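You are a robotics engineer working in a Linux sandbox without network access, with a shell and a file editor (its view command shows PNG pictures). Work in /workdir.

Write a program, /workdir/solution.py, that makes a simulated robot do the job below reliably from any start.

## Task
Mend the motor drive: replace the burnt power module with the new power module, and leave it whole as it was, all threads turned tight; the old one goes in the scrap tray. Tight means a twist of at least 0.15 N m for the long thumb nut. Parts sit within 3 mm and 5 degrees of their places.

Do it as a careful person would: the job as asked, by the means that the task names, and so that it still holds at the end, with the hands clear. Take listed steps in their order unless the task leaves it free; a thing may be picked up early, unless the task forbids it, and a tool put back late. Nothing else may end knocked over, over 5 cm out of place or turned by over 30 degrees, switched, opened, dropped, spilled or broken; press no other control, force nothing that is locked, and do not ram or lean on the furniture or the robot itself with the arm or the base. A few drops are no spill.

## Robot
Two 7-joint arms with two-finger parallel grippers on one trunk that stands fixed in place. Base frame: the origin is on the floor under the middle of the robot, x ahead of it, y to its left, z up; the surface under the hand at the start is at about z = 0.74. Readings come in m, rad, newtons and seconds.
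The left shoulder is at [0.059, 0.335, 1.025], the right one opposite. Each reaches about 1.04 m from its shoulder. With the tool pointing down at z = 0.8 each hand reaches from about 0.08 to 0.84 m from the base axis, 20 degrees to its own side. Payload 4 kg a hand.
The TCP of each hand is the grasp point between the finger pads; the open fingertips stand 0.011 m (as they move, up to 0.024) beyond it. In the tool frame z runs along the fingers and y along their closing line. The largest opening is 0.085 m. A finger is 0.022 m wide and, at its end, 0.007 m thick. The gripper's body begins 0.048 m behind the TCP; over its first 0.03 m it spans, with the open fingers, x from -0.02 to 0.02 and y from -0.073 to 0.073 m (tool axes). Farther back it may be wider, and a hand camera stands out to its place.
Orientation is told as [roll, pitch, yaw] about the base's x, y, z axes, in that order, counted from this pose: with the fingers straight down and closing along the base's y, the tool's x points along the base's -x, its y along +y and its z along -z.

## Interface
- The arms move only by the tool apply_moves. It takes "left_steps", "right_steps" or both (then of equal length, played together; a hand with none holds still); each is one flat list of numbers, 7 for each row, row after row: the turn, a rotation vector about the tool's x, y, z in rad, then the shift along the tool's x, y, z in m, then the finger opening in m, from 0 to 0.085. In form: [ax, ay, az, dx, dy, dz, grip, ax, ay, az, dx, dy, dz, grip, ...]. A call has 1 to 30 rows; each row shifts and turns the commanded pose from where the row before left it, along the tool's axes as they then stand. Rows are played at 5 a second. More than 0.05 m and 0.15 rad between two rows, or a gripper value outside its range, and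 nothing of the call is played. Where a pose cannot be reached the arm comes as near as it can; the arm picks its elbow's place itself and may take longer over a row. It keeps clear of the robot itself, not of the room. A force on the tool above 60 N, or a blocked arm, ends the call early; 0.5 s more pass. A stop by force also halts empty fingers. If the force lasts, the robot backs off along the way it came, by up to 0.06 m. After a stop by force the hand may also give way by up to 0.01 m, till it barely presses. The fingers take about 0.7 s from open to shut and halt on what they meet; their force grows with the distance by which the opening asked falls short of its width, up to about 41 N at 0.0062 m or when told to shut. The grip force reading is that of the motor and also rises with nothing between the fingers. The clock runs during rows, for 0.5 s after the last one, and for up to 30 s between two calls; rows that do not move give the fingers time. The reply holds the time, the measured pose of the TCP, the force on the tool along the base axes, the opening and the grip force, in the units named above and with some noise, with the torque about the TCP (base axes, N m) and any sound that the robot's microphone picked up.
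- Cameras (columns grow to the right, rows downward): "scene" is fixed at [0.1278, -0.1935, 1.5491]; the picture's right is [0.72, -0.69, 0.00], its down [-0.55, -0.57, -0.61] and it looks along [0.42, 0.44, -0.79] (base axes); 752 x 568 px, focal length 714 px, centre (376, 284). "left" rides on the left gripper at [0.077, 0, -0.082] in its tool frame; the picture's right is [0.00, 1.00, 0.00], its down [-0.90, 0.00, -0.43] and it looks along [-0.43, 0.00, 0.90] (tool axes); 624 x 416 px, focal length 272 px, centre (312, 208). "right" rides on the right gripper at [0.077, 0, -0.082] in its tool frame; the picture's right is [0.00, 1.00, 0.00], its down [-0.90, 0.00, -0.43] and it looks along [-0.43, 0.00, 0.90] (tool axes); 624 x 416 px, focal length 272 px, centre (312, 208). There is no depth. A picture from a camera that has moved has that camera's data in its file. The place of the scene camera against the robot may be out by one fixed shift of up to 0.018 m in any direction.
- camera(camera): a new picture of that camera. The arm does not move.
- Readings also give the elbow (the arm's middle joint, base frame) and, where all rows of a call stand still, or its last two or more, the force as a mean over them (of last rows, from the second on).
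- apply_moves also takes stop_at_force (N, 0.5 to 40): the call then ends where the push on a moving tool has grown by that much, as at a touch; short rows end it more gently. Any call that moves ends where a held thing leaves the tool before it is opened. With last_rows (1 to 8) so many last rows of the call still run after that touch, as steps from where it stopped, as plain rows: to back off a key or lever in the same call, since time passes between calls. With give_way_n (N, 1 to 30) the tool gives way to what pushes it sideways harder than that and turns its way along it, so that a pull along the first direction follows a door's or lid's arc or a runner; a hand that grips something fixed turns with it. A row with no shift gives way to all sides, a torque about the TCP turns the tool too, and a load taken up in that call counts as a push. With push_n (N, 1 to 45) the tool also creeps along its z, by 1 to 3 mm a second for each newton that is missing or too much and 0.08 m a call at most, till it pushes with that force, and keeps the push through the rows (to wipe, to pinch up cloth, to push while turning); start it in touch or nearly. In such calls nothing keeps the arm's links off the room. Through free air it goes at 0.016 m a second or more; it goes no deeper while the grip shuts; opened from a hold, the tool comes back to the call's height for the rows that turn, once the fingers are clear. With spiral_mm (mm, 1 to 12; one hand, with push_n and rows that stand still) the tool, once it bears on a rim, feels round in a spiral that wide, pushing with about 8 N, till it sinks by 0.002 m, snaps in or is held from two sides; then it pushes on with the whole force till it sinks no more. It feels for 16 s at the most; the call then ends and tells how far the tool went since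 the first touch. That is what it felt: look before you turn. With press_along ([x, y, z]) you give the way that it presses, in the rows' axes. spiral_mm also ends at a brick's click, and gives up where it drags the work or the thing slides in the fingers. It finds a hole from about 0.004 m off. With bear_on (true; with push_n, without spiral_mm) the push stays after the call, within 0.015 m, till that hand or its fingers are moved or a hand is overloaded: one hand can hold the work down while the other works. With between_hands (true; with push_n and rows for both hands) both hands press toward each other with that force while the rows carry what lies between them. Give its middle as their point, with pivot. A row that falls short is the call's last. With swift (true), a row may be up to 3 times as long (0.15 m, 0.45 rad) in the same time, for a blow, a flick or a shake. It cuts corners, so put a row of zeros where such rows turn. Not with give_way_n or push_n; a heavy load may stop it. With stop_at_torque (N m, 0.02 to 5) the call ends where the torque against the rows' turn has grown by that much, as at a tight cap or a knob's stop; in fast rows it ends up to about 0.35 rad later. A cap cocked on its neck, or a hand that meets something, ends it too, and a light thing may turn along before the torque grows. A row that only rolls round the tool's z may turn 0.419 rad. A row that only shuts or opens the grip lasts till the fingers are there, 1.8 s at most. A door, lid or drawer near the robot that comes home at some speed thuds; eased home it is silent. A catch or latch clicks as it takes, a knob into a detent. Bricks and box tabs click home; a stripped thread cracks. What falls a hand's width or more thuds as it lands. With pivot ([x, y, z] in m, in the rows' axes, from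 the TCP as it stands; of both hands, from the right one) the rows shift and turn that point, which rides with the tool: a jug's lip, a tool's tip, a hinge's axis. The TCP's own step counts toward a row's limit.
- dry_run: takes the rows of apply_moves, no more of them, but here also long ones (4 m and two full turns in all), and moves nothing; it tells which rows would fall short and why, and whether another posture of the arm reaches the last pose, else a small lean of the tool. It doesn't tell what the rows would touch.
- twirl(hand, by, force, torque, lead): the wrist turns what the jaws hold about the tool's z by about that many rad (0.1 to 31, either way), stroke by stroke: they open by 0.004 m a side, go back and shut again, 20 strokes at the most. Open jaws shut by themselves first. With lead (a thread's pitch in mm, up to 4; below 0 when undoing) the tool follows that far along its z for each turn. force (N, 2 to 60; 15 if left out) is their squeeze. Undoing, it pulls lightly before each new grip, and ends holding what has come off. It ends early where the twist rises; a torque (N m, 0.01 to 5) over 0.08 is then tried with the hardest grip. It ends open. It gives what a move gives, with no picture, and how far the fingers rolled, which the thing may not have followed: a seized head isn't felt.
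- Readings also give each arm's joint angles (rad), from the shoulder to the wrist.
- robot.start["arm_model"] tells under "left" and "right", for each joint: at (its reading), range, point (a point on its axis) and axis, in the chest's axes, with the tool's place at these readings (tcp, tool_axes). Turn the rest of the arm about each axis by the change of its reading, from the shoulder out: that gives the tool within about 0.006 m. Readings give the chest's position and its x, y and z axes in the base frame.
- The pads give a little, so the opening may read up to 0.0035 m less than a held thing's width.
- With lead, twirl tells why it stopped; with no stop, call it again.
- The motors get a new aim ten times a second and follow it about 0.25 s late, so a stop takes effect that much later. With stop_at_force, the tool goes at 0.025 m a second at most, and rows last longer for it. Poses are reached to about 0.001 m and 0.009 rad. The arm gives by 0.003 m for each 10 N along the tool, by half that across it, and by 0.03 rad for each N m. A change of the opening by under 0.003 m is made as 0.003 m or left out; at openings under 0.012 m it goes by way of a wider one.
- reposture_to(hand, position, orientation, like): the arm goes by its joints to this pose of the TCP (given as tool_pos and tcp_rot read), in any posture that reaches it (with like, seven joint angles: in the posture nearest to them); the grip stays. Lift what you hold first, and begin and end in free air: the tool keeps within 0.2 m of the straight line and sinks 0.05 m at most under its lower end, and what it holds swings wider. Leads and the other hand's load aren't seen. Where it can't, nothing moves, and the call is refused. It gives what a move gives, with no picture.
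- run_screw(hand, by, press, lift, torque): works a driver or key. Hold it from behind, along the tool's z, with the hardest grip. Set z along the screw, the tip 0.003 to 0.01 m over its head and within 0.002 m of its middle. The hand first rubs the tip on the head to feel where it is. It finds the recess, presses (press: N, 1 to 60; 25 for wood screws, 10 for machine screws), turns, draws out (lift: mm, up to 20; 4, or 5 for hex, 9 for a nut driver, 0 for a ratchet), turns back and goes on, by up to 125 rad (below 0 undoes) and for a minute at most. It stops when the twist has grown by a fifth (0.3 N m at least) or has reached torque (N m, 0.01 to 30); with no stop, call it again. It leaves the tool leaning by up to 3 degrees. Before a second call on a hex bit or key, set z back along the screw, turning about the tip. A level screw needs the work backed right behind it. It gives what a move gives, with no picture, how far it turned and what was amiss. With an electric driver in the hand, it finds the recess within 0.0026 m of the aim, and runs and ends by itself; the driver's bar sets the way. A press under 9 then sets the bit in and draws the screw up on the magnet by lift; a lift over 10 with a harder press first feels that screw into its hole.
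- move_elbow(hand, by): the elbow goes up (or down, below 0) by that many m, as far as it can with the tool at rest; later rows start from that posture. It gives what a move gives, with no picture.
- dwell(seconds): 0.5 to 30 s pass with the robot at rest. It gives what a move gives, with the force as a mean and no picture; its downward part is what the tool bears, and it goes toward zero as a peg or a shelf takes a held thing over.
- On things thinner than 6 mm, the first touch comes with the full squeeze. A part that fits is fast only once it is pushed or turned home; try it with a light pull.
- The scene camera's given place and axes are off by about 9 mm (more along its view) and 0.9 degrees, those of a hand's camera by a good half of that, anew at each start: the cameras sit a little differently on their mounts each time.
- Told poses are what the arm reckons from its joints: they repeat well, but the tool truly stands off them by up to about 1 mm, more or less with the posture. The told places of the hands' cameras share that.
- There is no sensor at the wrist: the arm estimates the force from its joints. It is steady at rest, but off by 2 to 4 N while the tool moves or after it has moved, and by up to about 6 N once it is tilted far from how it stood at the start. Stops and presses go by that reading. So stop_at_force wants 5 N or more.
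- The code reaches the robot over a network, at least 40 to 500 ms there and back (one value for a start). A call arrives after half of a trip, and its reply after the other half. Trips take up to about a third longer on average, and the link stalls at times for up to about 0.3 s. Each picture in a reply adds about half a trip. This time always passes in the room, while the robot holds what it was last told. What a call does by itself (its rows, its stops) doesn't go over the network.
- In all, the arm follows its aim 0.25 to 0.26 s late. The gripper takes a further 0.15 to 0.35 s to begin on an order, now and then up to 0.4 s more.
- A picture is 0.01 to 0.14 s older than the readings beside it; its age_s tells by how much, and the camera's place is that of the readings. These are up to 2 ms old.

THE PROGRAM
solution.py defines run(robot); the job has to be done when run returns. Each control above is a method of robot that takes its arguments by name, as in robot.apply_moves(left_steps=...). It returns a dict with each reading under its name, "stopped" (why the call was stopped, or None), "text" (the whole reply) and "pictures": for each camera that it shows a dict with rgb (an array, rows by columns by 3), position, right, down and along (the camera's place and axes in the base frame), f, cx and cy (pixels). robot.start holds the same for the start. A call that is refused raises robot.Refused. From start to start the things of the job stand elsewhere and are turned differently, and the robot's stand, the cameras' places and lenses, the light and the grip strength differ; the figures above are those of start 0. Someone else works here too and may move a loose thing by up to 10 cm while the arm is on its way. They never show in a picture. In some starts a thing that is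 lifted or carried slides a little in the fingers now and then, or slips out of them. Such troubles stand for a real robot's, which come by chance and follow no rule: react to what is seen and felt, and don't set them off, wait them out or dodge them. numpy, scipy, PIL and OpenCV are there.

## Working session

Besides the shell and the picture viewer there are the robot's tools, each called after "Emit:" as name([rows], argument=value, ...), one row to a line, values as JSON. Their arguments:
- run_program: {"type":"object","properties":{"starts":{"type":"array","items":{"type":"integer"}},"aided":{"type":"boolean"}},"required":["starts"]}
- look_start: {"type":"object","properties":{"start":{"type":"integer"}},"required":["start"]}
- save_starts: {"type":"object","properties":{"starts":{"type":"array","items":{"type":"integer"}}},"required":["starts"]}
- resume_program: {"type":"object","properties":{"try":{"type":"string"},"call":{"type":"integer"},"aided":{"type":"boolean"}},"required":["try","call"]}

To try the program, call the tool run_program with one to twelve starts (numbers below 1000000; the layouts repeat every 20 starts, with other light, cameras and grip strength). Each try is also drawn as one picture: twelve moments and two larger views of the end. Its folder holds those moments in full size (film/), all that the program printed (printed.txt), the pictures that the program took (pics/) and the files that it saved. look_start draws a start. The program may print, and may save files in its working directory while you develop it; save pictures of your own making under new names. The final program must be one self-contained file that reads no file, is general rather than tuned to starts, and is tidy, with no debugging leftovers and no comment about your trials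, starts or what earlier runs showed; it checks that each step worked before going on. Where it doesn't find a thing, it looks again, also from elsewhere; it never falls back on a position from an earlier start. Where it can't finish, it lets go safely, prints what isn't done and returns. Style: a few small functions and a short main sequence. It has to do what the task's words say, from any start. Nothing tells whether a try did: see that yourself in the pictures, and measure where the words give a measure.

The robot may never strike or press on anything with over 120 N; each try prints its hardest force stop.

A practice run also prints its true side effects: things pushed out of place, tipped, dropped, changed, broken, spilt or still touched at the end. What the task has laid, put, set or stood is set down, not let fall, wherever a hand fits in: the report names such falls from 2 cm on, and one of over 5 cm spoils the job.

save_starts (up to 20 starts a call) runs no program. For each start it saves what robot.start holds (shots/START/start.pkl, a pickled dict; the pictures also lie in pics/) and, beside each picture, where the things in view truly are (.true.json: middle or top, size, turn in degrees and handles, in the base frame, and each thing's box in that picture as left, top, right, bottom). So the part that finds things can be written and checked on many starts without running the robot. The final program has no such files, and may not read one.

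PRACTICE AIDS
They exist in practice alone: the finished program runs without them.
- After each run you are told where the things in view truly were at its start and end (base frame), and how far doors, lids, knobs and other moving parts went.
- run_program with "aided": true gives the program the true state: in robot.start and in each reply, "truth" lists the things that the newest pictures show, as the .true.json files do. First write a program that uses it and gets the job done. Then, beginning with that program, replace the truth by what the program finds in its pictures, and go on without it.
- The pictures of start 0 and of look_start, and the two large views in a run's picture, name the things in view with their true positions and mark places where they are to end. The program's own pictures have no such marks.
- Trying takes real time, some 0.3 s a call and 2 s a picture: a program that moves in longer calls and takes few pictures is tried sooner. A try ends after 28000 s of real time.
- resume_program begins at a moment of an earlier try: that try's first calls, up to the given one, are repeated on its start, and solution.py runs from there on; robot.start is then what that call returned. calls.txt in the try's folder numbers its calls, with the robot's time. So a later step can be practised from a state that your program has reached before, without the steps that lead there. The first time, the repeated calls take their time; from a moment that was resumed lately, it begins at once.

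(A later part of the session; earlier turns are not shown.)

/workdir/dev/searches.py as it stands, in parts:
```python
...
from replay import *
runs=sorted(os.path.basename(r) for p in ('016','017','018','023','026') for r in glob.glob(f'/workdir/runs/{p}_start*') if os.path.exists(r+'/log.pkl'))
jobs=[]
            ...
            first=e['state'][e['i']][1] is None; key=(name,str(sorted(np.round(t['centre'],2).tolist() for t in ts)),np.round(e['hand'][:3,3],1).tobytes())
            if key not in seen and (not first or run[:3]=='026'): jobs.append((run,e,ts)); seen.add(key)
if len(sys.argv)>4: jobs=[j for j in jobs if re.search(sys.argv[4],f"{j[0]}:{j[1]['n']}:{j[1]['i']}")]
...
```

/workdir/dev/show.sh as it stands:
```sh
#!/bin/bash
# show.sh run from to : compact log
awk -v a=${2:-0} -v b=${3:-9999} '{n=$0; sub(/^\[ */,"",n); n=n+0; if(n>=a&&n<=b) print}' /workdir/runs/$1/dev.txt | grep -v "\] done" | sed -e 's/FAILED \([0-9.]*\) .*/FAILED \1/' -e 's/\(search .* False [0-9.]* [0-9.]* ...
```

Emit:
run_program(starts=[116,119,140,142,143,144,146,147,150,151,153,158], aided=true)

```text
start 116: the program ran to its end; ended at 1746 s after 540 calls; force stops 0; side effects: none; picture: runs/027_start116/film.png
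truly, at the start (base frame, m): motor drive base middle [0.46, -0.097, 0.764], turned -59.0 degrees; new power module middle [0.547, -0.293, 0.749], turned -85.0 degrees; module cooler middle [0.46, -0.097, 0.788], turned -59.0 degrees; long thumb nut middle [0.438, -0.059, 0.796], turned -59.0 degrees; long thumb nut middle [0.483, -0.135, 0.796], turned -59.0 degrees; burnt power module middle [0.46, -0.097, 0.764], turned -59.0 degrees; scrap top [0.483, 0.1, 0.744], turned -95.0 degrees; scrap tray middle [0.483, 0.1, 0.754], turned -95.0 degrees; yellow patch plug middle [0.573, -0.438, 0.746], turned -90.0 degrees; yellow patch lead middle [0.464, -0.462, 0.743]; radio module middle [0.53, 0.325, 0.749], turned -90.0 degrees; yellow patch plug middle [0.573, -0.486, 0.746], turned -90.0 degrees; clip-in fan middle [0.6, 0.315, 0.749], turned -90.0 degrees; four-pole plug middle [0.525, 0.385, 0.751], turned -90.0 degrees; red patch plug middle [0.573, -0.542, 0.746], turned -90.0 degrees; motor drive leaflet middle [0.78, -0.079, 0.873], turned -88.0 degrees
truly, at the end (base frame, m): motor drive base middle [0.459, -0.097, 0.764], turned -59.0 degrees; new power module middle [0.459, -0.097, 0.764], turned -60.0 degrees; module cooler middle [0.459, -0.097, 0.787], turned -59.0 degrees; long thumb nut middle [0.482, -0.135, 0.796], turned -36.0 degrees; long thumb nut middle [0.437, -0.06, 0.796], turned 153.0 degrees; burnt power module middle [0.484, 0.1, 0.753], turned -5.0 degrees; scrap top [0.483, 0.1, 0.744], turned -95.0 degrees; yellow patch lead middle [0.464, -0.462, 0.743]; red patch lead middle [0.464, -0.566, 0.743]; four-pole plug middle [0.525, 0.385, 0.751], turned -90.0 degrees; node chassis middle [0.55, 0.51, 0.761], turned -90.0 degrees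; yellow patch plug middle [0.573, -0.486, 0.746], turned -90.0 degrees; yellow patch plug middle [0.573, -0.438, 0.746], turned -90.0 degrees; red patch plug middle [0.573, -0.542, 0.746], turned -90.0 degrees; red patch plug middle [0.573, -0.59, 0.746], turned -90.0 degrees; radio module middle [0.53, 0.325, 0.749], turned -90.0 degrees
[105] Trying again: the thumb nut was dropped on purpose.
[146] Trying again: the cooler was dropped on purpose.
[242] Trying again: the cooler was dropped on purpose.
[290] Trying again: the cooler was dropped on purpose.

start 119: the program ran to its end; ended at 1837 s after 595 calls; force stops 0; side effects: none; picture: runs/027_start119/film.png
truly, at the start (base frame, m): motor drive base middle [0.353, -0.021, 0.764], turned -114.0 degrees; new power module middle [0.336, -0.197, 0.749], turned -103.0 degrees; module cooler middle [0.353, -0.021, 0.788], turned -114.0 degrees; long thumb nut middle [0.371, 0.019, 0.796], turned -114.0 degrees; long thumb nut middle [0.336, -0.062, 0.796], turned -114.0 degrees; scrap top [0.591, 0.028, 0.744], turned -100.0 degrees; yellow patch plug middle [0.522, -0.388, 0.746], turned -90.0 degrees; yellow patch plug middle [0.522, -0.436, 0.746], turned -90.0 degrees; yellow patch lead middle [0.413, -0.412, 0.743]; red patch plug middle [0.522, -0.492, 0.746], turned -90.0 degrees; red patch plug middle [0.522, -0.54, 0.746], turned -90.0 degrees; red patch lead middle [0.413, -0.516, 0.743]; radio module middle [0.481, 0.375, 0.749], turned -90.0 degrees; scrap tray middle [0.591, 0.028, 0.754], turned -100.0 degrees; green patch plug middle [0.523, -0.594, 0.746], turned -90.0 degrees; clip-in fan middle [0.551, 0.365, 0.749], turned -90.0 degrees
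truly, at the end (base frame, m): motor drive base middle [0.352, -0.021, 0.764], turned -115.0 degrees; new power module middle [0.352, -0.021, 0.764], turned -115.0 degrees; module cooler middle [0.352, -0.02, 0.787], turned -115.0 degrees; long thumb nut middle [0.37, 0.019, 0.796], turned -44.0 degrees; long thumb nut middle [0.333, -0.06, 0.796], turned 159.0 degrees; burnt power module middle [0.592, 0.028, 0.753], turned 170.0 degrees; scrap top [0.591, 0.028, 0.744], turned -100.0 degrees; four-pole plug middle [0.476, 0.435, 0.751], turned -90.0 degrees; red patch lead middle [0.413, -0.516, 0.743]; yellow patch lead middle [0.413, -0.412, 0.743]; red patch plug middle [0.522, -0.492, 0.746], turned -90.0 degrees; yellow patch plug middle [0.522, -0.436, 0.746], turned -90.0 degrees; red patch plug middle [0.522, -0.54, 0.746], turned -90.0 degrees; radio module middle [0.481, 0.375, 0.749], turned -90.0 degrees; node chassis middle [0.5, 0.56, 0.761], turned -90.0 degrees; three-pole plug middle [0.541, 0.435, 0.751], turned -90.0 degrees
[105] Trying again: the thumb nut was dropped on purpose.
[146] Trying again: the cooler was dropped on purpose.
[221] Trying again: the new power module was dropped on purpose.
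[292] Trying again: the cooler slipped out of the fingers.
[313] Trying again: the cooler was dropped on purpose.

start 140: the program ran to its end; ended at 2064 s after 630 calls; force stops 0; side effects: none; picture: runs/027_start140/film.png
truly, at the start (base frame, m): motor drive base middle [0.484, 0.062, 0.764], turned -72.0 degrees; new power module middle [0.51, -0.106, 0.749], turned -88.0 degrees; module cooler middle [0.484, 0.062, 0.788], turned -72.0 degrees; long thumb nut middle [0.47, 0.104, 0.796], turned -72.0 degrees; long thumb nut middle [0.497, 0.02, 0.796], turned -72.0 degrees; scrap top [0.484, 0.276, 0.744], turned -66.0 degrees; radio module middle [0.58, 0.475, 0.749], turned -90.0 degrees; clip-in fan middle [0.65, 0.465, 0.749], turned -90.0 degrees; scrap tray middle [0.484, 0.276, 0.754], turned -66.0 degrees; four-pole plug middle [0.575, 0.535, 0.751], turned -90.0 degrees; three-pole plug middle [0.64, 0.535, 0.751], turned -90.0 degrees; stub antenna middle [0.695, 0.557, 0.772], turned 90.0 degrees; yellow patch plug middle [0.623, -0.288, 0.746], turned -90.0 degrees; yellow patch lead middle [0.513, -0.312, 0.743]; brass thumb nut middle [0.695, 0.595, 0.755], turned 90.0 degrees; yellow patch plug middle [0.623, -0.336, 0.746], turned -90.0 degrees
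truly, at the end (base frame, m): motor drive base middle [0.483, 0.062, 0.764], turned -72.0 degrees; module cooler middle [0.483, 0.062, 0.787], turned -72.0 degrees; long thumb nut middle [0.47, 0.104, 0.796], turned 160.0 degrees; long thumb nut middle [0.497, 0.021, 0.796], turned -34.0 degrees; burnt power module middle [0.483, 0.275, 0.753], turned -156.0 degrees; scrap top [0.484, 0.276, 0.744], turned -66.0 degrees; red patch lead middle [0.514, -0.416, 0.743]; radio module middle [0.58, 0.475, 0.749], turned -90.0 degrees; four-pole plug middle [0.575, 0.535, 0.751], turned -90.0 degrees; yellow patch lead middle [0.513, -0.312, 0.743]; green patch plug middle [0.623, -0.494, 0.746], turned -90.0 degrees; red patch plug middle [0.623, -0.44, 0.746], turned -90.0 degrees; scrap tray middle [0.484, 0.276, 0.754], turned -66.0 degrees; red patch plug middle [0.623, -0.392, 0.746], turned -90.0 degrees; three-pole plug middle [0.64, 0.535, 0.751], turned -90.0 degrees; clip-in fan middle [0.65, 0.465, 0.749], turned -90.0 degrees
[84] Trying again: the thumb nut was dropped on purpose.
[154] Trying again: the cooler was dropped on purpose.
[204] Trying again: the burnt power module was dropped on purpose.
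[301] Trying again: the cooler was dropped on purpose.
[349] Trying again: the cooler was dropped on purpose.

start 142: the program ran to its end; ended at 2138 s after 712 calls; force stops 0; side effects: none; picture: runs/027_start142/film.png
truly, at the start (base frame, m): motor drive base middle [0.492, 0.054, 0.764], turned -99.0 degrees; new power module middle [0.477, -0.08, 0.749], turned -78.0 degrees; module cooler middle [0.492, 0.054, 0.788], turned -99.0 degrees; long thumb nut middle [0.499, 0.097, 0.796], turned -99.0 degrees; long thumb nut middle [0.485, 0.011, 0.796], turned -99.0 degrees; burnt power module middle [0.492, 0.054, 0.764], turned -99.0 degrees; scrap top [0.465, 0.264, 0.744], turned -102.0 degrees; scrap tray middle [0.465, 0.264, 0.754], turned -102.0 degrees; clip-in fan middle [0.55, 0.465, 0.749], turned -90.0 degrees; radio module middle [0.48, 0.475, 0.749], turned -90.0 degrees; four-pole plug middle [0.475, 0.535, 0.751], turned -90.0 degrees; three-pole plug middle [0.54, 0.535, 0.751], turned -90.0 degrees; stub antenna middle [0.595, 0.557, 0.772], turned 90.0 degrees; brass thumb nut middle [0.595, 0.595, 0.755], turned 90.0 degrees; yellow patch plug middle [0.523, -0.288, 0.746], turned -90.0 degrees; yellow patch lead middle [0.413, -0.312, 0.743]
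truly, at the end (base frame, m): motor drive base middle [0.49, 0.054, 0.764], turned -100.0 degrees; module cooler middle [0.49, 0.055, 0.787], turned -100.0 degrees; long thumb nut middle [0.497, 0.098, 0.796], turned -12.0 degrees; long thumb nut middle [0.482, 0.011, 0.796], turned -144.0 degrees; burnt power module middle [0.464, 0.264, 0.753], turned -11.0 degrees; scrap top [0.465, 0.264, 0.744], turned -102.0 degrees; radio module middle [0.48, 0.475, 0.749], turned -90.0 degrees; four-pole plug middle [0.475, 0.535, 0.751], turned -90.0 degrees; red patch lead middle [0.414, -0.416, 0.743]; green patch plug middle [0.523, -0.494, 0.746], turned -90.0 degrees; red patch plug middle [0.523, -0.44, 0.746], turned -90.0 degrees; three-pole plug middle [0.54, 0.535, 0.751], turned -90.0 degrees; clip-in fan middle [0.55, 0.465, 0.749], turned -90.0 degrees; red patch plug middle [0.523, -0.392, 0.746], turned -90.0 degrees; stub antenna middle [0.595, 0.557, 0.772], turned 90.0 degrees; yellow patch plug middle [0.523, -0.336, 0.746], turned -90.0 degrees
[133] Trying again: the cooler was dropped on purpose.
[182] Trying again: the burnt power module slipped out of the fingers.
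[250] Trying again: the cooler was dropped on purpose.
[302] Trying again: the cooler was dropped on purpose.
[353] Trying again: the thumb nut is not where it was.
[380] Trying again: the thumb nut slipped out of the fingers.
[402] Trying again: the thumb nut slipped out of the fingers.
[433] Trying again: the thumb nut slipped out of the fingers.

start 143: the program ran to its end; ended at 1689 s after 413 calls; force stops 0; side effects: none; picture: runs/027_start143/film.png
truly, at the start (base frame, m): motor drive base middle [0.478, 0.075, 0.764], turned -62.0 degrees; new power module middle [0.449, -0.055, 0.749], turned -78.0 degrees; module cooler middle [0.478, 0.075, 0.788], turned -62.0 degrees; long thumb nut middle [0.457, 0.114, 0.796], turned -62.0 degrees; long thumb nut middle [0.499, 0.036, 0.796], turned -62.0 degrees; burnt power module middle [0.478, 0.075, 0.764], turned -62.0 degrees; scrap top [0.601, 0.302, 0.744], turned -112.0 degrees; yellow patch lead middle [0.513, -0.262, 0.743]; yellow patch plug middle [0.623, -0.238, 0.746], turned -90.0 degrees; scrap tray middle [0.601, 0.302, 0.754], turned -112.0 degrees; yellow patch plug middle [0.623, -0.286, 0.746], turned -90.0 degrees; red patch plug middle [0.623, -0.342, 0.746], turned -90.0 degrees; red patch lead middle [0.514, -0.366, 0.743]; red patch plug middle [0.623, -0.39, 0.746], turned -90.0 degrees; radio module middle [0.58, 0.525, 0.749], turned -90.0 degrees; clip-in fan middle [0.65, 0.515, 0.749], turned -90.0 degrees
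truly, at the end (base frame, m): motor drive base middle [0.478, 0.074, 0.764], turned -61.0 degrees; new power module middle [0.478, 0.074, 0.764], turned -61.0 degrees; module cooler middle [0.587, 0.101, 0.754], turned -68.0 degrees; long thumb nut middle [0.361, 0.03, 0.757], turned 44.0 degrees; long thumb nut middle [0.38, 0.199, 0.757], turned 65.0 degrees; burnt power module middle [0.602, 0.303, 0.753], turned -23.0 degrees; scrap top [0.601, 0.302, 0.744], turned -112.0 degrees; red patch lead middle [0.514, -0.366, 0.743]; radio module middle [0.58, 0.525, 0.749], turned -90.0 degrees; four-pole plug middle [0.575, 0.585, 0.751], turned -90.0 degrees; green patch plug middle [0.623, -0.444, 0.746], turned -90.0 degrees; red patch plug middle [0.623, -0.39, 0.746], turned -90.0 degrees; clip-in fan middle [0.65, 0.515, 0.749], turned -90.0 degrees; three-pole plug middle [0.64, 0.585, 0.751], turned -90.0 degrees; red patch plug middle [0.623, -0.342, 0.746], turned -90.0 degrees; yellow patch lead middle [0.513, -0.262, 0.743]
[133] Trying again: the cooler was dropped on purpose.
[249] Trying again: the cooler was dropped on purpose.
[299] Trying again: the cooler was dropped on purpose.
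[412] Stopped: the cooler is nowhere to be seen.
[413] Not done: put back the cooler and tighten its nuts.

start 144: the program ran to its end; ended at 1787 s after 541 calls; force stops 0; side effects: none; picture: runs/027_start144/film.png
truly, at the start (base frame, m): motor drive base middle [0.444, -0.043, 0.764], turned -132.0 degrees; new power module middle [0.438, -0.188, 0.749], turned -99.0 degrees; module cooler middle [0.444, -0.043, 0.788], turned -132.0 degrees; long thumb nut middle [0.473, -0.01, 0.796], turned -132.0 degrees; long thumb nut middle [0.414, -0.075, 0.796], turned -132.0 degrees; burnt power module middle [0.444, -0.043, 0.764], turned -132.0 degrees; scrap top [0.443, 0.195, 0.744], turned -82.0 degrees; yellow patch plug middle [0.572, -0.338, 0.746], turned -90.0 degrees; yellow patch lead middle [0.463, -0.362, 0.743]; yellow patch plug middle [0.572, -0.386, 0.746], turned -90.0 degrees; red patch plug middle [0.572, -0.442, 0.746], turned -90.0 degrees; scrap tray middle [0.443, 0.195, 0.754], turned -82.0 degrees; red patch lead middle [0.463, -0.466, 0.743]; red patch plug middle [0.572, -0.49, 0.746], turned -90.0 degrees; green patch plug middle [0.573, -0.544, 0.746], turned -90.0 degrees; motor drive leaflet middle [0.797, 0.053, 0.873], turned -86.0 degrees
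truly, at the end (base frame, m): motor drive base middle [0.441, -0.042, 0.764], turned -133.0 degrees; new power module middle [0.441, -0.042, 0.764], turned -133.0 degrees; module cooler middle [0.442, -0.041, 0.787], turned -134.0 degrees; long thumb nut middle [0.472, -0.01, 0.796], turned -144.0 degrees; long thumb nut middle [0.411, -0.074, 0.796], turned -20.0 degrees; burnt power module middle [0.441, 0.195, 0.753], turned 8.0 degrees; scrap top [0.443, 0.195, 0.744], turned -82.0 degrees; red patch lead middle [0.463, -0.466, 0.743]; four-pole plug middle [0.526, 0.485, 0.751], turned -90.0 degrees; radio module middle [0.531, 0.425, 0.749], turned -90.0 degrees; yellow patch lead middle [0.463, -0.362, 0.743]; red patch plug middle [0.572, -0.49, 0.746], turned -90.0 degrees; red patch plug middle [0.572, -0.442, 0.746], turned -90.0 degrees; green patch plug middle [0.573, -0.544, 0.746], turned -90.0 degrees; three-pole plug middle [0.591, 0.485, 0.751], turned -90.0 degrees; yellow patch plug middle [0.572, -0.386, 0.746], turned -90.0 degrees
[83] Trying again: the thumb nut was dropped on purpose.
[153] Trying again: the cooler was dropped on purpose.
[203] Trying again: the burnt power module was dropped on purpose.
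[276] Trying again: the new power module was dropped on purpose.

start 146: the program ran to its end; ended at 1988 s after 617 calls; force stops 0; side effects: none; picture: runs/027_start146/film.png
truly, at the start (base frame, m): motor drive base middle [0.414, -0.033, 0.764], turned -42.0 degrees; new power module middle [0.454, -0.172, 0.749], turned -65.0 degrees; module cooler middle [0.414, -0.033, 0.788], turned -42.0 degrees; long thumb nut middle [0.381, -0.003, 0.796], turned -42.0 degrees; long thumb nut middle [0.447, -0.062, 0.796], turned -42.0 degrees; burnt power module middle [0.414, -0.033, 0.764], turned -42.0 degrees; scrap top [0.503, 0.17, 0.744], turned -79.0 degrees; yellow patch plug middle [0.573, -0.338, 0.746], turned -90.0 degrees; yellow patch lead middle [0.464, -0.362, 0.743]; yellow patch plug middle [0.573, -0.386, 0.746], turned -90.0 degrees; scrap tray middle [0.503, 0.17, 0.754], turned -79.0 degrees; red patch plug middle [0.573, -0.442, 0.746], turned -90.0 degrees; red patch lead middle [0.464, -0.466, 0.743]; red patch plug middle [0.573, -0.49, 0.746], turned -90.0 degrees; radio module middle [0.53, 0.425, 0.749], turned -90.0 degrees; green patch plug middle [0.573, -0.544, 0.746], turned -90.0 degrees
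truly, at the end (base frame, m): motor drive base middle [0.414, -0.033, 0.764], turned -42.0 degrees; new power module middle [0.413, -0.033, 0.764], turned -42.0 degrees; module cooler middle [0.414, -0.033, 0.787], turned -42.0 degrees; long thumb nut middle [0.381, -0.003, 0.796], turned 115.0 degrees; long thumb nut middle [0.446, -0.063, 0.796], turned 151.0 degrees; burnt power module middle [0.503, 0.17, 0.753], turned -169.0 degrees; scrap top [0.503, 0.17, 0.744], turned -79.0 degrees; red patch lead middle [0.464, -0.466, 0.743]; yellow patch lead middle [0.464, -0.362, 0.743]; red patch plug middle [0.573, -0.49, 0.746], turned -90.0 degrees; red patch plug middle [0.573, -0.442, 0.746], turned -90.0 degrees; green patch plug middle [0.573, -0.544, 0.746], turned -90.0 degrees; yellow patch plug middle [0.573, -0.386, 0.746], turned -90.0 degrees; yellow patch plug middle [0.573, -0.338, 0.746], turned -90.0 degrees; scrap tray middle [0.503, 0.17, 0.754], turned -79.0 degrees
[82] Trying again: the thumb nut was dropped on purpose.
[160] Trying again: the cooler was dropped on purpose.
[212] Trying again: the burnt power module was dropped on purpose.
[232] Trying again: the burnt power module was dropped on purpose.
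[325] Trying again: the new power module is not where it was.

start 147: the program ran to its end; ended at 1864 s after 589 calls; force stops 0; side effects: none; picture: runs/027_start147/film.png
truly, at the start (base frame, m): motor drive base middle [0.516, 0.028, 0.764], turned -41.0 degrees; new power module middle [0.631, -0.123, 0.749], turned -66.0 degrees; module cooler middle [0.516, 0.028, 0.788], turned -41.0 degrees; long thumb nut middle [0.483, 0.057, 0.796], turned -41.0 degrees; long thumb nut middle [0.549, -0.001, 0.796], turned -41.0 degrees; burnt power module middle [0.516, 0.028, 0.764], turned -41.0 degrees; scrap top [0.536, 0.252, 0.744], turned -86.0 degrees; yellow patch plug middle [0.572, -0.288, 0.746], turned -90.0 degrees; yellow patch lead middle [0.463, -0.312, 0.743]; yellow patch plug middle [0.572, -0.336, 0.746], turned -90.0 degrees; scrap tray middle [0.536, 0.252, 0.754], turned -86.0 degrees; red patch plug middle [0.572, -0.392, 0.746], turned -90.0 degrees; red patch lead middle [0.463, -0.416, 0.743]; red patch plug middle [0.572, -0.44, 0.746], turned -90.0 degrees; radio module middle [0.531, 0.475, 0.749], turned -90.0 degrees; clip-in fan middle [0.601, 0.465, 0.749], turned -90.0 degrees
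truly, at the end (base frame, m): motor drive base middle [0.515, 0.027, 0.764], turned -42.0 degrees; module cooler middle [0.515, 0.027, 0.787], turned -42.0 degrees; long thumb nut middle [0.547, -0.003, 0.796], turned 130.0 degrees; burnt power module middle [0.535, 0.252, 0.753], turned -176.0 degrees; scrap top [0.536, 0.252, 0.744], turned -86.0 degrees; red patch lead middle [0.463, -0.416, 0.743]; green patch plug middle [0.573, -0.494, 0.746], turned -90.0 degrees; red patch plug middle [0.572, -0.44, 0.746], turned -90.0 degrees; red patch plug middle [0.572, -0.392, 0.746], turned -90.0 degrees; yellow patch lead middle [0.463, -0.312, 0.743]; yellow patch plug middle [0.572, -0.336, 0.746], turned -90.0 degrees; yellow patch plug middle [0.572, -0.288, 0.746], turned -90.0 degrees; scrap tray middle [0.536, 0.252, 0.754], turned -86.0 degrees; peg block middle [0.645, 0.635, 0.748], turned -90.0 degrees
[84] Trying again: the thumb nut was dropped on purpose.
[176] Trying again: the burnt power module was dropped on purpose.
[246] Trying again: the new power module was dropped on purpose.
[265] Trying again: the new power module slipped out of the fingers.
[316] Trying again: the cooler was dropped on purpose.

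start 150: the program ran to its end; ended at 1578 s after 548 calls; force stops 0; side effects: none; picture: runs/027_start150/film.png
truly, at the start (base frame, m): motor drive base middle [0.479, 0.161, 0.764], turned -96.0 degrees; new power module middle [0.522, -0.096, 0.749], turned -86.0 degrees; module cooler middle [0.479, 0.161, 0.788], turned -96.0 degrees; long thumb nut middle [0.483, 0.204, 0.796], turned -96.0 degrees; long thumb nut middle [0.474, 0.117, 0.796], turned -96.0 degrees; burnt power module middle [0.479, 0.161, 0.764], turned -96.0 degrees; scrap top [0.632, 0.168, 0.744], turned -97.0 degrees; radio module middle [0.581, 0.425, 0.749], turned -90.0 degrees; clip-in fan middle [0.651, 0.415, 0.749], turned -90.0 degrees; four-pole plug middle [0.576, 0.485, 0.751], turned -90.0 degrees; three-pole plug middle [0.641, 0.485, 0.751], turned -90.0 degrees; stub antenna middle [0.696, 0.507, 0.772], turned 90.0 degrees; scrap tray middle [0.632, 0.168, 0.754], turned -97.0 degrees; brass thumb nut middle [0.695, 0.545, 0.755], turned 90.0 degrees; node chassis middle [0.6, 0.61, 0.761], turned -90.0 degrees; brass thumb nut middle [0.695, 0.585, 0.755], turned 90.0 degrees
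truly, at the end (base frame, m): motor drive base middle [0.478, 0.161, 0.764], turned -96.0 degrees; new power module middle [0.478, 0.16, 0.764], turned -96.0 degrees; module cooler middle [0.477, 0.16, 0.787], turned -96.0 degrees; long thumb nut middle [0.483, 0.204, 0.796], turned 2.0 degrees; long thumb nut middle [0.473, 0.117, 0.796], turned -172.0 degrees; burnt power module middle [0.633, 0.168, 0.753], turned 173.0 degrees; scrap top [0.632, 0.168, 0.744], turned -97.0 degrees; red patch lead middle [0.513, -0.466, 0.743]; yellow patch lead middle [0.513, -0.362, 0.743]; red patch plug middle [0.622, -0.49, 0.746], turned -90.0 degrees; red patch plug middle [0.622, -0.442, 0.746], turned -90.0 degrees; green patch plug middle [0.623, -0.544, 0.746], turned -90.0 degrees; yellow patch plug middle [0.622, -0.386, 0.746], turned -90.0 degrees; clip-in fan middle [0.651, 0.415, 0.749], turned -90.0 degrees; yellow patch plug middle [0.622, -0.338, 0.746], turned -90.0 degrees
[142] Trying again: the cooler was dropped on purpose.
[190] Trying again: the burnt power module was dropped on purpose.

start 151: the program ran to its end; ended at 1659 s after 493 calls; force stops 0; side effects: none; picture: runs/027_start151/film.png
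truly, at the start (base frame, m): motor drive base middle [0.399, 0.015, 0.764], turned -95.0 degrees; new power module middle [0.503, -0.195, 0.749], turned -80.0 degrees; module cooler middle [0.399, 0.015, 0.788], turned -95.0 degrees; long thumb nut middle [0.403, 0.059, 0.796], turned -95.0 degrees; long thumb nut middle [0.396, -0.029, 0.796], turned -95.0 degrees; scrap top [0.438, 0.229, 0.744], turned -119.0 degrees; clip-in fan middle [0.55, 0.415, 0.749], turned -90.0 degrees; radio module middle [0.48, 0.425, 0.749], turned -90.0 degrees; stub antenna middle [0.595, 0.507, 0.772], turned 90.0 degrees; three-pole plug middle [0.54, 0.485, 0.751], turned -90.0 degrees; scrap tray middle [0.438, 0.229, 0.754], turned -119.0 degrees; four-pole plug middle [0.475, 0.485, 0.751], turned -90.0 degrees; yellow patch plug middle [0.523, -0.338, 0.746], turned -90.0 degrees; brass thumb nut middle [0.595, 0.545, 0.755], turned 90.0 degrees; motor drive leaflet middle [0.781, 0.137, 0.873], turned -98.0 degrees; yellow patch plug middle [0.523, -0.386, 0.746], turned -90.0 degrees
truly, at the end (base frame, m): motor drive base middle [0.399, 0.014, 0.764], turned -96.0 degrees; new power module middle [0.399, 0.014, 0.764], turned -96.0 degrees; module cooler middle [0.399, 0.014, 0.787], turned -97.0 degrees; long thumb nut middle [0.404, 0.058, 0.796], turned 108.0 degrees; long thumb nut middle [0.395, -0.03, 0.796], turned -82.0 degrees; burnt power module middle [0.439, 0.229, 0.753], turned -29.0 degrees; scrap top [0.438, 0.229, 0.744], turned -119.0 degrees; four-pole plug middle [0.475, 0.485, 0.751], turned -90.0 degrees; red patch lead middle [0.414, -0.466, 0.743]; radio module middle [0.48, 0.425, 0.749], turned -90.0 degrees; red patch plug middle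 [0.523, -0.49, 0.746], turned -90.0 degrees; red patch plug middle [0.523, -0.442, 0.746], turned -90.0 degrees; three-pole plug middle [0.54, 0.485, 0.751], turned -90.0 degrees; green patch plug middle [0.523, -0.544, 0.746], turned -90.0 degrees; yellow patch lead middle [0.414, -0.362, 0.743]; yellow patch plug middle [0.523, -0.386, 0.746], turned -90.0 degrees
[85] Trying again: the thumb nut was dropped on purpose.
[153] Trying again: the cooler was dropped on purpose.

start 153: the program ran to its end; ended at 1561 s after 505 calls; force stops 0; side effects: none; picture: runs/027_start153/film.png
truly, at the start (base frame, m): motor drive base middle [0.539, -0.026, 0.764], turned -88.0 degrees; new power module middle [0.457, -0.189, 0.749], turned -89.0 degrees; module cooler middle [0.539, -0.026, 0.788], turned -88.0 degrees; long thumb nut middle [0.537, 0.018, 0.796], turned -88.0 degrees; long thumb nut middle [0.54, -0.07, 0.796], turned -88.0 degrees; burnt power module middle [0.539, -0.026, 0.764], turned -88.0 degrees; scrap top [0.356, 0.033, 0.744], turned 97.0 degrees; yellow patch plug middle [0.523, -0.388, 0.746], turned -90.0 degrees; yellow patch lead middle [0.414, -0.412, 0.743]; yellow patch plug middle [0.523, -0.436, 0.746], turned -90.0 degrees; clip-in fan middle [0.55, 0.365, 0.749], turned -90.0 degrees; radio module middle [0.48, 0.375, 0.749], turned -90.0 degrees; scrap tray middle [0.356, 0.033, 0.754], turned 97.0 degrees; red patch plug middle [0.523, -0.492, 0.746], turned -90.0 degrees; motor drive leaflet middle [0.815, 0.081, 0.873], turned -93.0 degrees; three-pole plug middle [0.54, 0.435, 0.751], turned -90.0 degrees
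truly, at the end (base frame, m): motor drive base middle [0.538, -0.027, 0.764], turned -88.0 degrees; new power module middle [0.538, -0.027, 0.764], turned -88.0 degrees; module cooler middle [0.537, -0.026, 0.787], turned -88.0 degrees; long thumb nut middle [0.536, 0.017, 0.796], turned -71.0 degrees; long thumb nut middle [0.539, -0.071, 0.796], turned -53.0 degrees; burnt power module middle [0.355, 0.034, 0.753], turned -173.0 degrees; scrap top [0.356, 0.033, 0.744], turned 97.0 degrees; four-pole plug middle [0.475, 0.435, 0.751], turned -90.0 degrees; red patch lead middle [0.414, -0.516, 0.743]; yellow patch lead middle [0.414, -0.412, 0.743]; red patch plug middle [0.523, -0.492, 0.746], turned -90.0 degrees; yellow patch plug middle [0.523, -0.436, 0.746], turned -90.0 degrees; radio module middle [0.48, 0.375, 0.749], turned -90.0 degrees; red patch plug middle [0.523, -0.54, 0.746], turned -90.0 degrees; node chassis middle [0.5, 0.56, 0.761], turned -90.0 degrees; three-pole plug middle [0.54, 0.435, 0.751], turned -90.0 degrees
[125] Trying again: the cooler was dropped on purpose.
[210] Trying again: the cooler was dropped on purpose.

start 158: the program ran to its end; ended at 1767 s after 600 calls; force stops 0; side effects: none; picture: runs/027_start158/film.png
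truly, at the start (base frame, m): motor drive base middle [0.586, -0.013, 0.764], turned -154.0 degrees; new power module middle [0.399, -0.155, 0.749], turned -100.0 degrees; module cooler middle [0.586, -0.013, 0.788], turned -154.0 degrees; long thumb nut middle [0.626, 0.006, 0.796], turned -154.0 degrees; long thumb nut middle [0.547, -0.032, 0.796], turned -154.0 degrees; burnt power module middle [0.586, -0.013, 0.764], turned -154.0 degrees; scrap top [0.576, 0.16, 0.744], turned -96.0 degrees; scrap tray middle [0.576, 0.16, 0.754], turned -96.0 degrees; radio module middle [0.531, 0.425, 0.749], turned -90.0 degrees; clip-in fan middle [0.601, 0.415, 0.749], turned -90.0 degrees; four-pole plug middle [0.526, 0.485, 0.751], turned -90.0 degrees; three-pole plug middle [0.591, 0.485, 0.751], turned -90.0 degrees; yellow patch lead middle [0.463, -0.362, 0.743]; stub antenna middle [0.646, 0.507, 0.772], turned 90.0 degrees; yellow patch plug middle [0.572, -0.338, 0.746], turned -90.0 degrees; yellow patch plug middle [0.572, -0.386, 0.746], turned -90.0 degrees
truly, at the end (base frame, m): motor drive base middle [0.586, -0.013, 0.764], turned -154.0 degrees; new power module middle [0.586, -0.013, 0.764], turned -155.0 degrees; module cooler middle [0.587, -0.013, 0.787], turned -154.0 degrees; long thumb nut middle [0.626, 0.006, 0.796], turned -62.0 degrees; long thumb nut middle [0.547, -0.032, 0.796], turned -36.0 degrees; burnt power module middle [0.576, 0.16, 0.753], turned 174.0 degrees; scrap top [0.576, 0.16, 0.744], turned -96.0 degrees; red patch lead middle [0.463, -0.466, 0.743]; four-pole plug middle [0.526, 0.485, 0.751], turned -90.0 degrees; radio module middle [0.531, 0.425, 0.749], turned -90.0 degrees; yellow patch lead middle [0.463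, -0.362, 0.743]; red patch plug middle [0.572, -0.49, 0.746], turned -90.0 degrees; red patch plug middle [0.572, -0.442, 0.746], turned -90.0 degrees; green patch plug middle [0.573, -0.544, 0.746], turned -90.0 degrees; three-pole plug middle [0.591, 0.485, 0.751], turned -90.0 degrees; yellow patch plug middle [0.572, -0.386, 0.746], turned -90.0 degrees
[205] Trying again: the cooler was dropped on purpose.
[243] Trying again: the cooler slipped out of the fingers.
[264] Trying again: the cooler was dropped on purpose.
[311] Trying again: the cooler slipped out of the fingers.
[350] Trying again: the cooler slipped out of the fingers.
```

```bash
cd /workdir; cp -r src tmp/src_027; dev/show.sh 027_start143 296 325 420; grep "STEP\|done" runs/027_start147/dev.txt | tail -2 | cut -c1-420; grep -h "search cooler" runs/027_start*/dev.txt | awk '{print $NF}' | grep / | cut -d/ -f2 | sort -n | tr '\n' ' '
```

```text
[297 1007.2] f cooler 0.58 err [0.2 0.7 0.2] yaw 0.5(-112) tilt 0.2/0 held [ -0.4 0.5 -26.3] lean -0.3
[298 1009.8] DROP cooler share 0.81 rel [12.7 33.1 60.3]
[299 1011.2] PRINT Trying again: the cooler was dropped on purpose.
[299 1011.2] STEP recover []
[306 1021.8] seat cooler 0.00 (0.00) err [-109.2 -26.4 33.6] yaw 6.6(-68) tilt 0.0/180
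[306 1021.8] search cooler True 0.39 32.6s err [-0.2 -0.4 0. ] yaw 0.3(-68) tilt 0.0/180
[312 1064.9] seat cooler 0.00 (0.00) err [-109.2 -26.4 33.6] yaw 6.6(-68) tilt 0.0/180
[312 1064.9] search cooler False 0.38 37.1s
[318 1108.6] seat cooler 0.00 (0.00) err [-109.2 -26.4 33.6] yaw 6.6(-68) tilt 0.0/180
[318 1108.6] search cooler False 0.40 19.3s
[324 1140.8] seat cooler 0.00 (0.00) err [-109.2 -26.4 33.6] yaw 6.6(-68) tilt 0.0/180
[324 1140.8] search cooler True 0.45 26.5s err [ 0.7 -2.8 0. ] yaw 0.5(-68) tilt 0.0/180
[554 1823.9] STEP tighten ['thumb nut']
[577 1849.0] done motor dr [0.515, 0.027, 0.764] y-42 t0 | new powe [0.515, 0.027, 0.764] y-42 t0 | module c [0.515, 0.027, 0.787] y-42 t0 | long thu [0.482, 0.056, 0.796] y149 t0 | long thu [0.547, -0.003, 0.796] y130 t0 | burnt po [0.535, 0.252, 0.753] y-176 t0 | scrap tr [0.536, 0.252, 0.754] y-86 t0
0 0 0 0 0 0 0 0 0 0 0 0 0 0 0 0 0 0 0 0 0 0 0 0 0 4 8 11 16 17 18 22 24 26 29 33 37 38 39 40 41 42 43 46 90 180 180 180 180 180 180 
```

```bash
cd /workdir && export OMP_NUM_THREADS=1; ./build.sh src/z_dev.py && sed -e "s/('016','017','018','023','026')/('017','018','023')/" -e "s/(not first or run\[:3\]=='026')/first/" dev/searches.py > dev/searches2.py && (timeout 570 python dev/searches2.py tmp/sB0.txt 0 2 & timeout 570 python dev/searches2.py tmp/sB1.txt 1 2; wait); cat tmp/sB?.txt | awk '{print $2}' | sort | uniq -c; cat tmp/sB?.txt | grep -v " ok " | sort | cut -c1-120; cat tmp/sB?.txt | awk '$2=="ok"{print $3}' | sort -n | head -5 | tr '\n' ' '
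```

```text
1269 solution.py
     24 ok
0.53 0.54 0.56 0.56 0.57 
```

```bash
cd /workdir && cat build.sh && ./build.sh && wc -l solution.py && awk 'length>120' solution.py | head; grep -n -i -E "truth|DEV|open\(|pickle|imwrite|\.save|start [0-9]|run 0|trial" solution.py | head -20; diff -r src tmp/src_027 && echo same
```

```text
#!/bin/bash
# build.sh [dev files...] : concatenates the sources into solution.py
cd /workdir; cat src/a_shapes.py src/b_vision.py src/c_scene.py src/d_arm.py src/e_job.py "$@" > solution.py; python -m py_compile solution.py; wc -l solution.py
1179 solution.py
1179 solution.py
same
```

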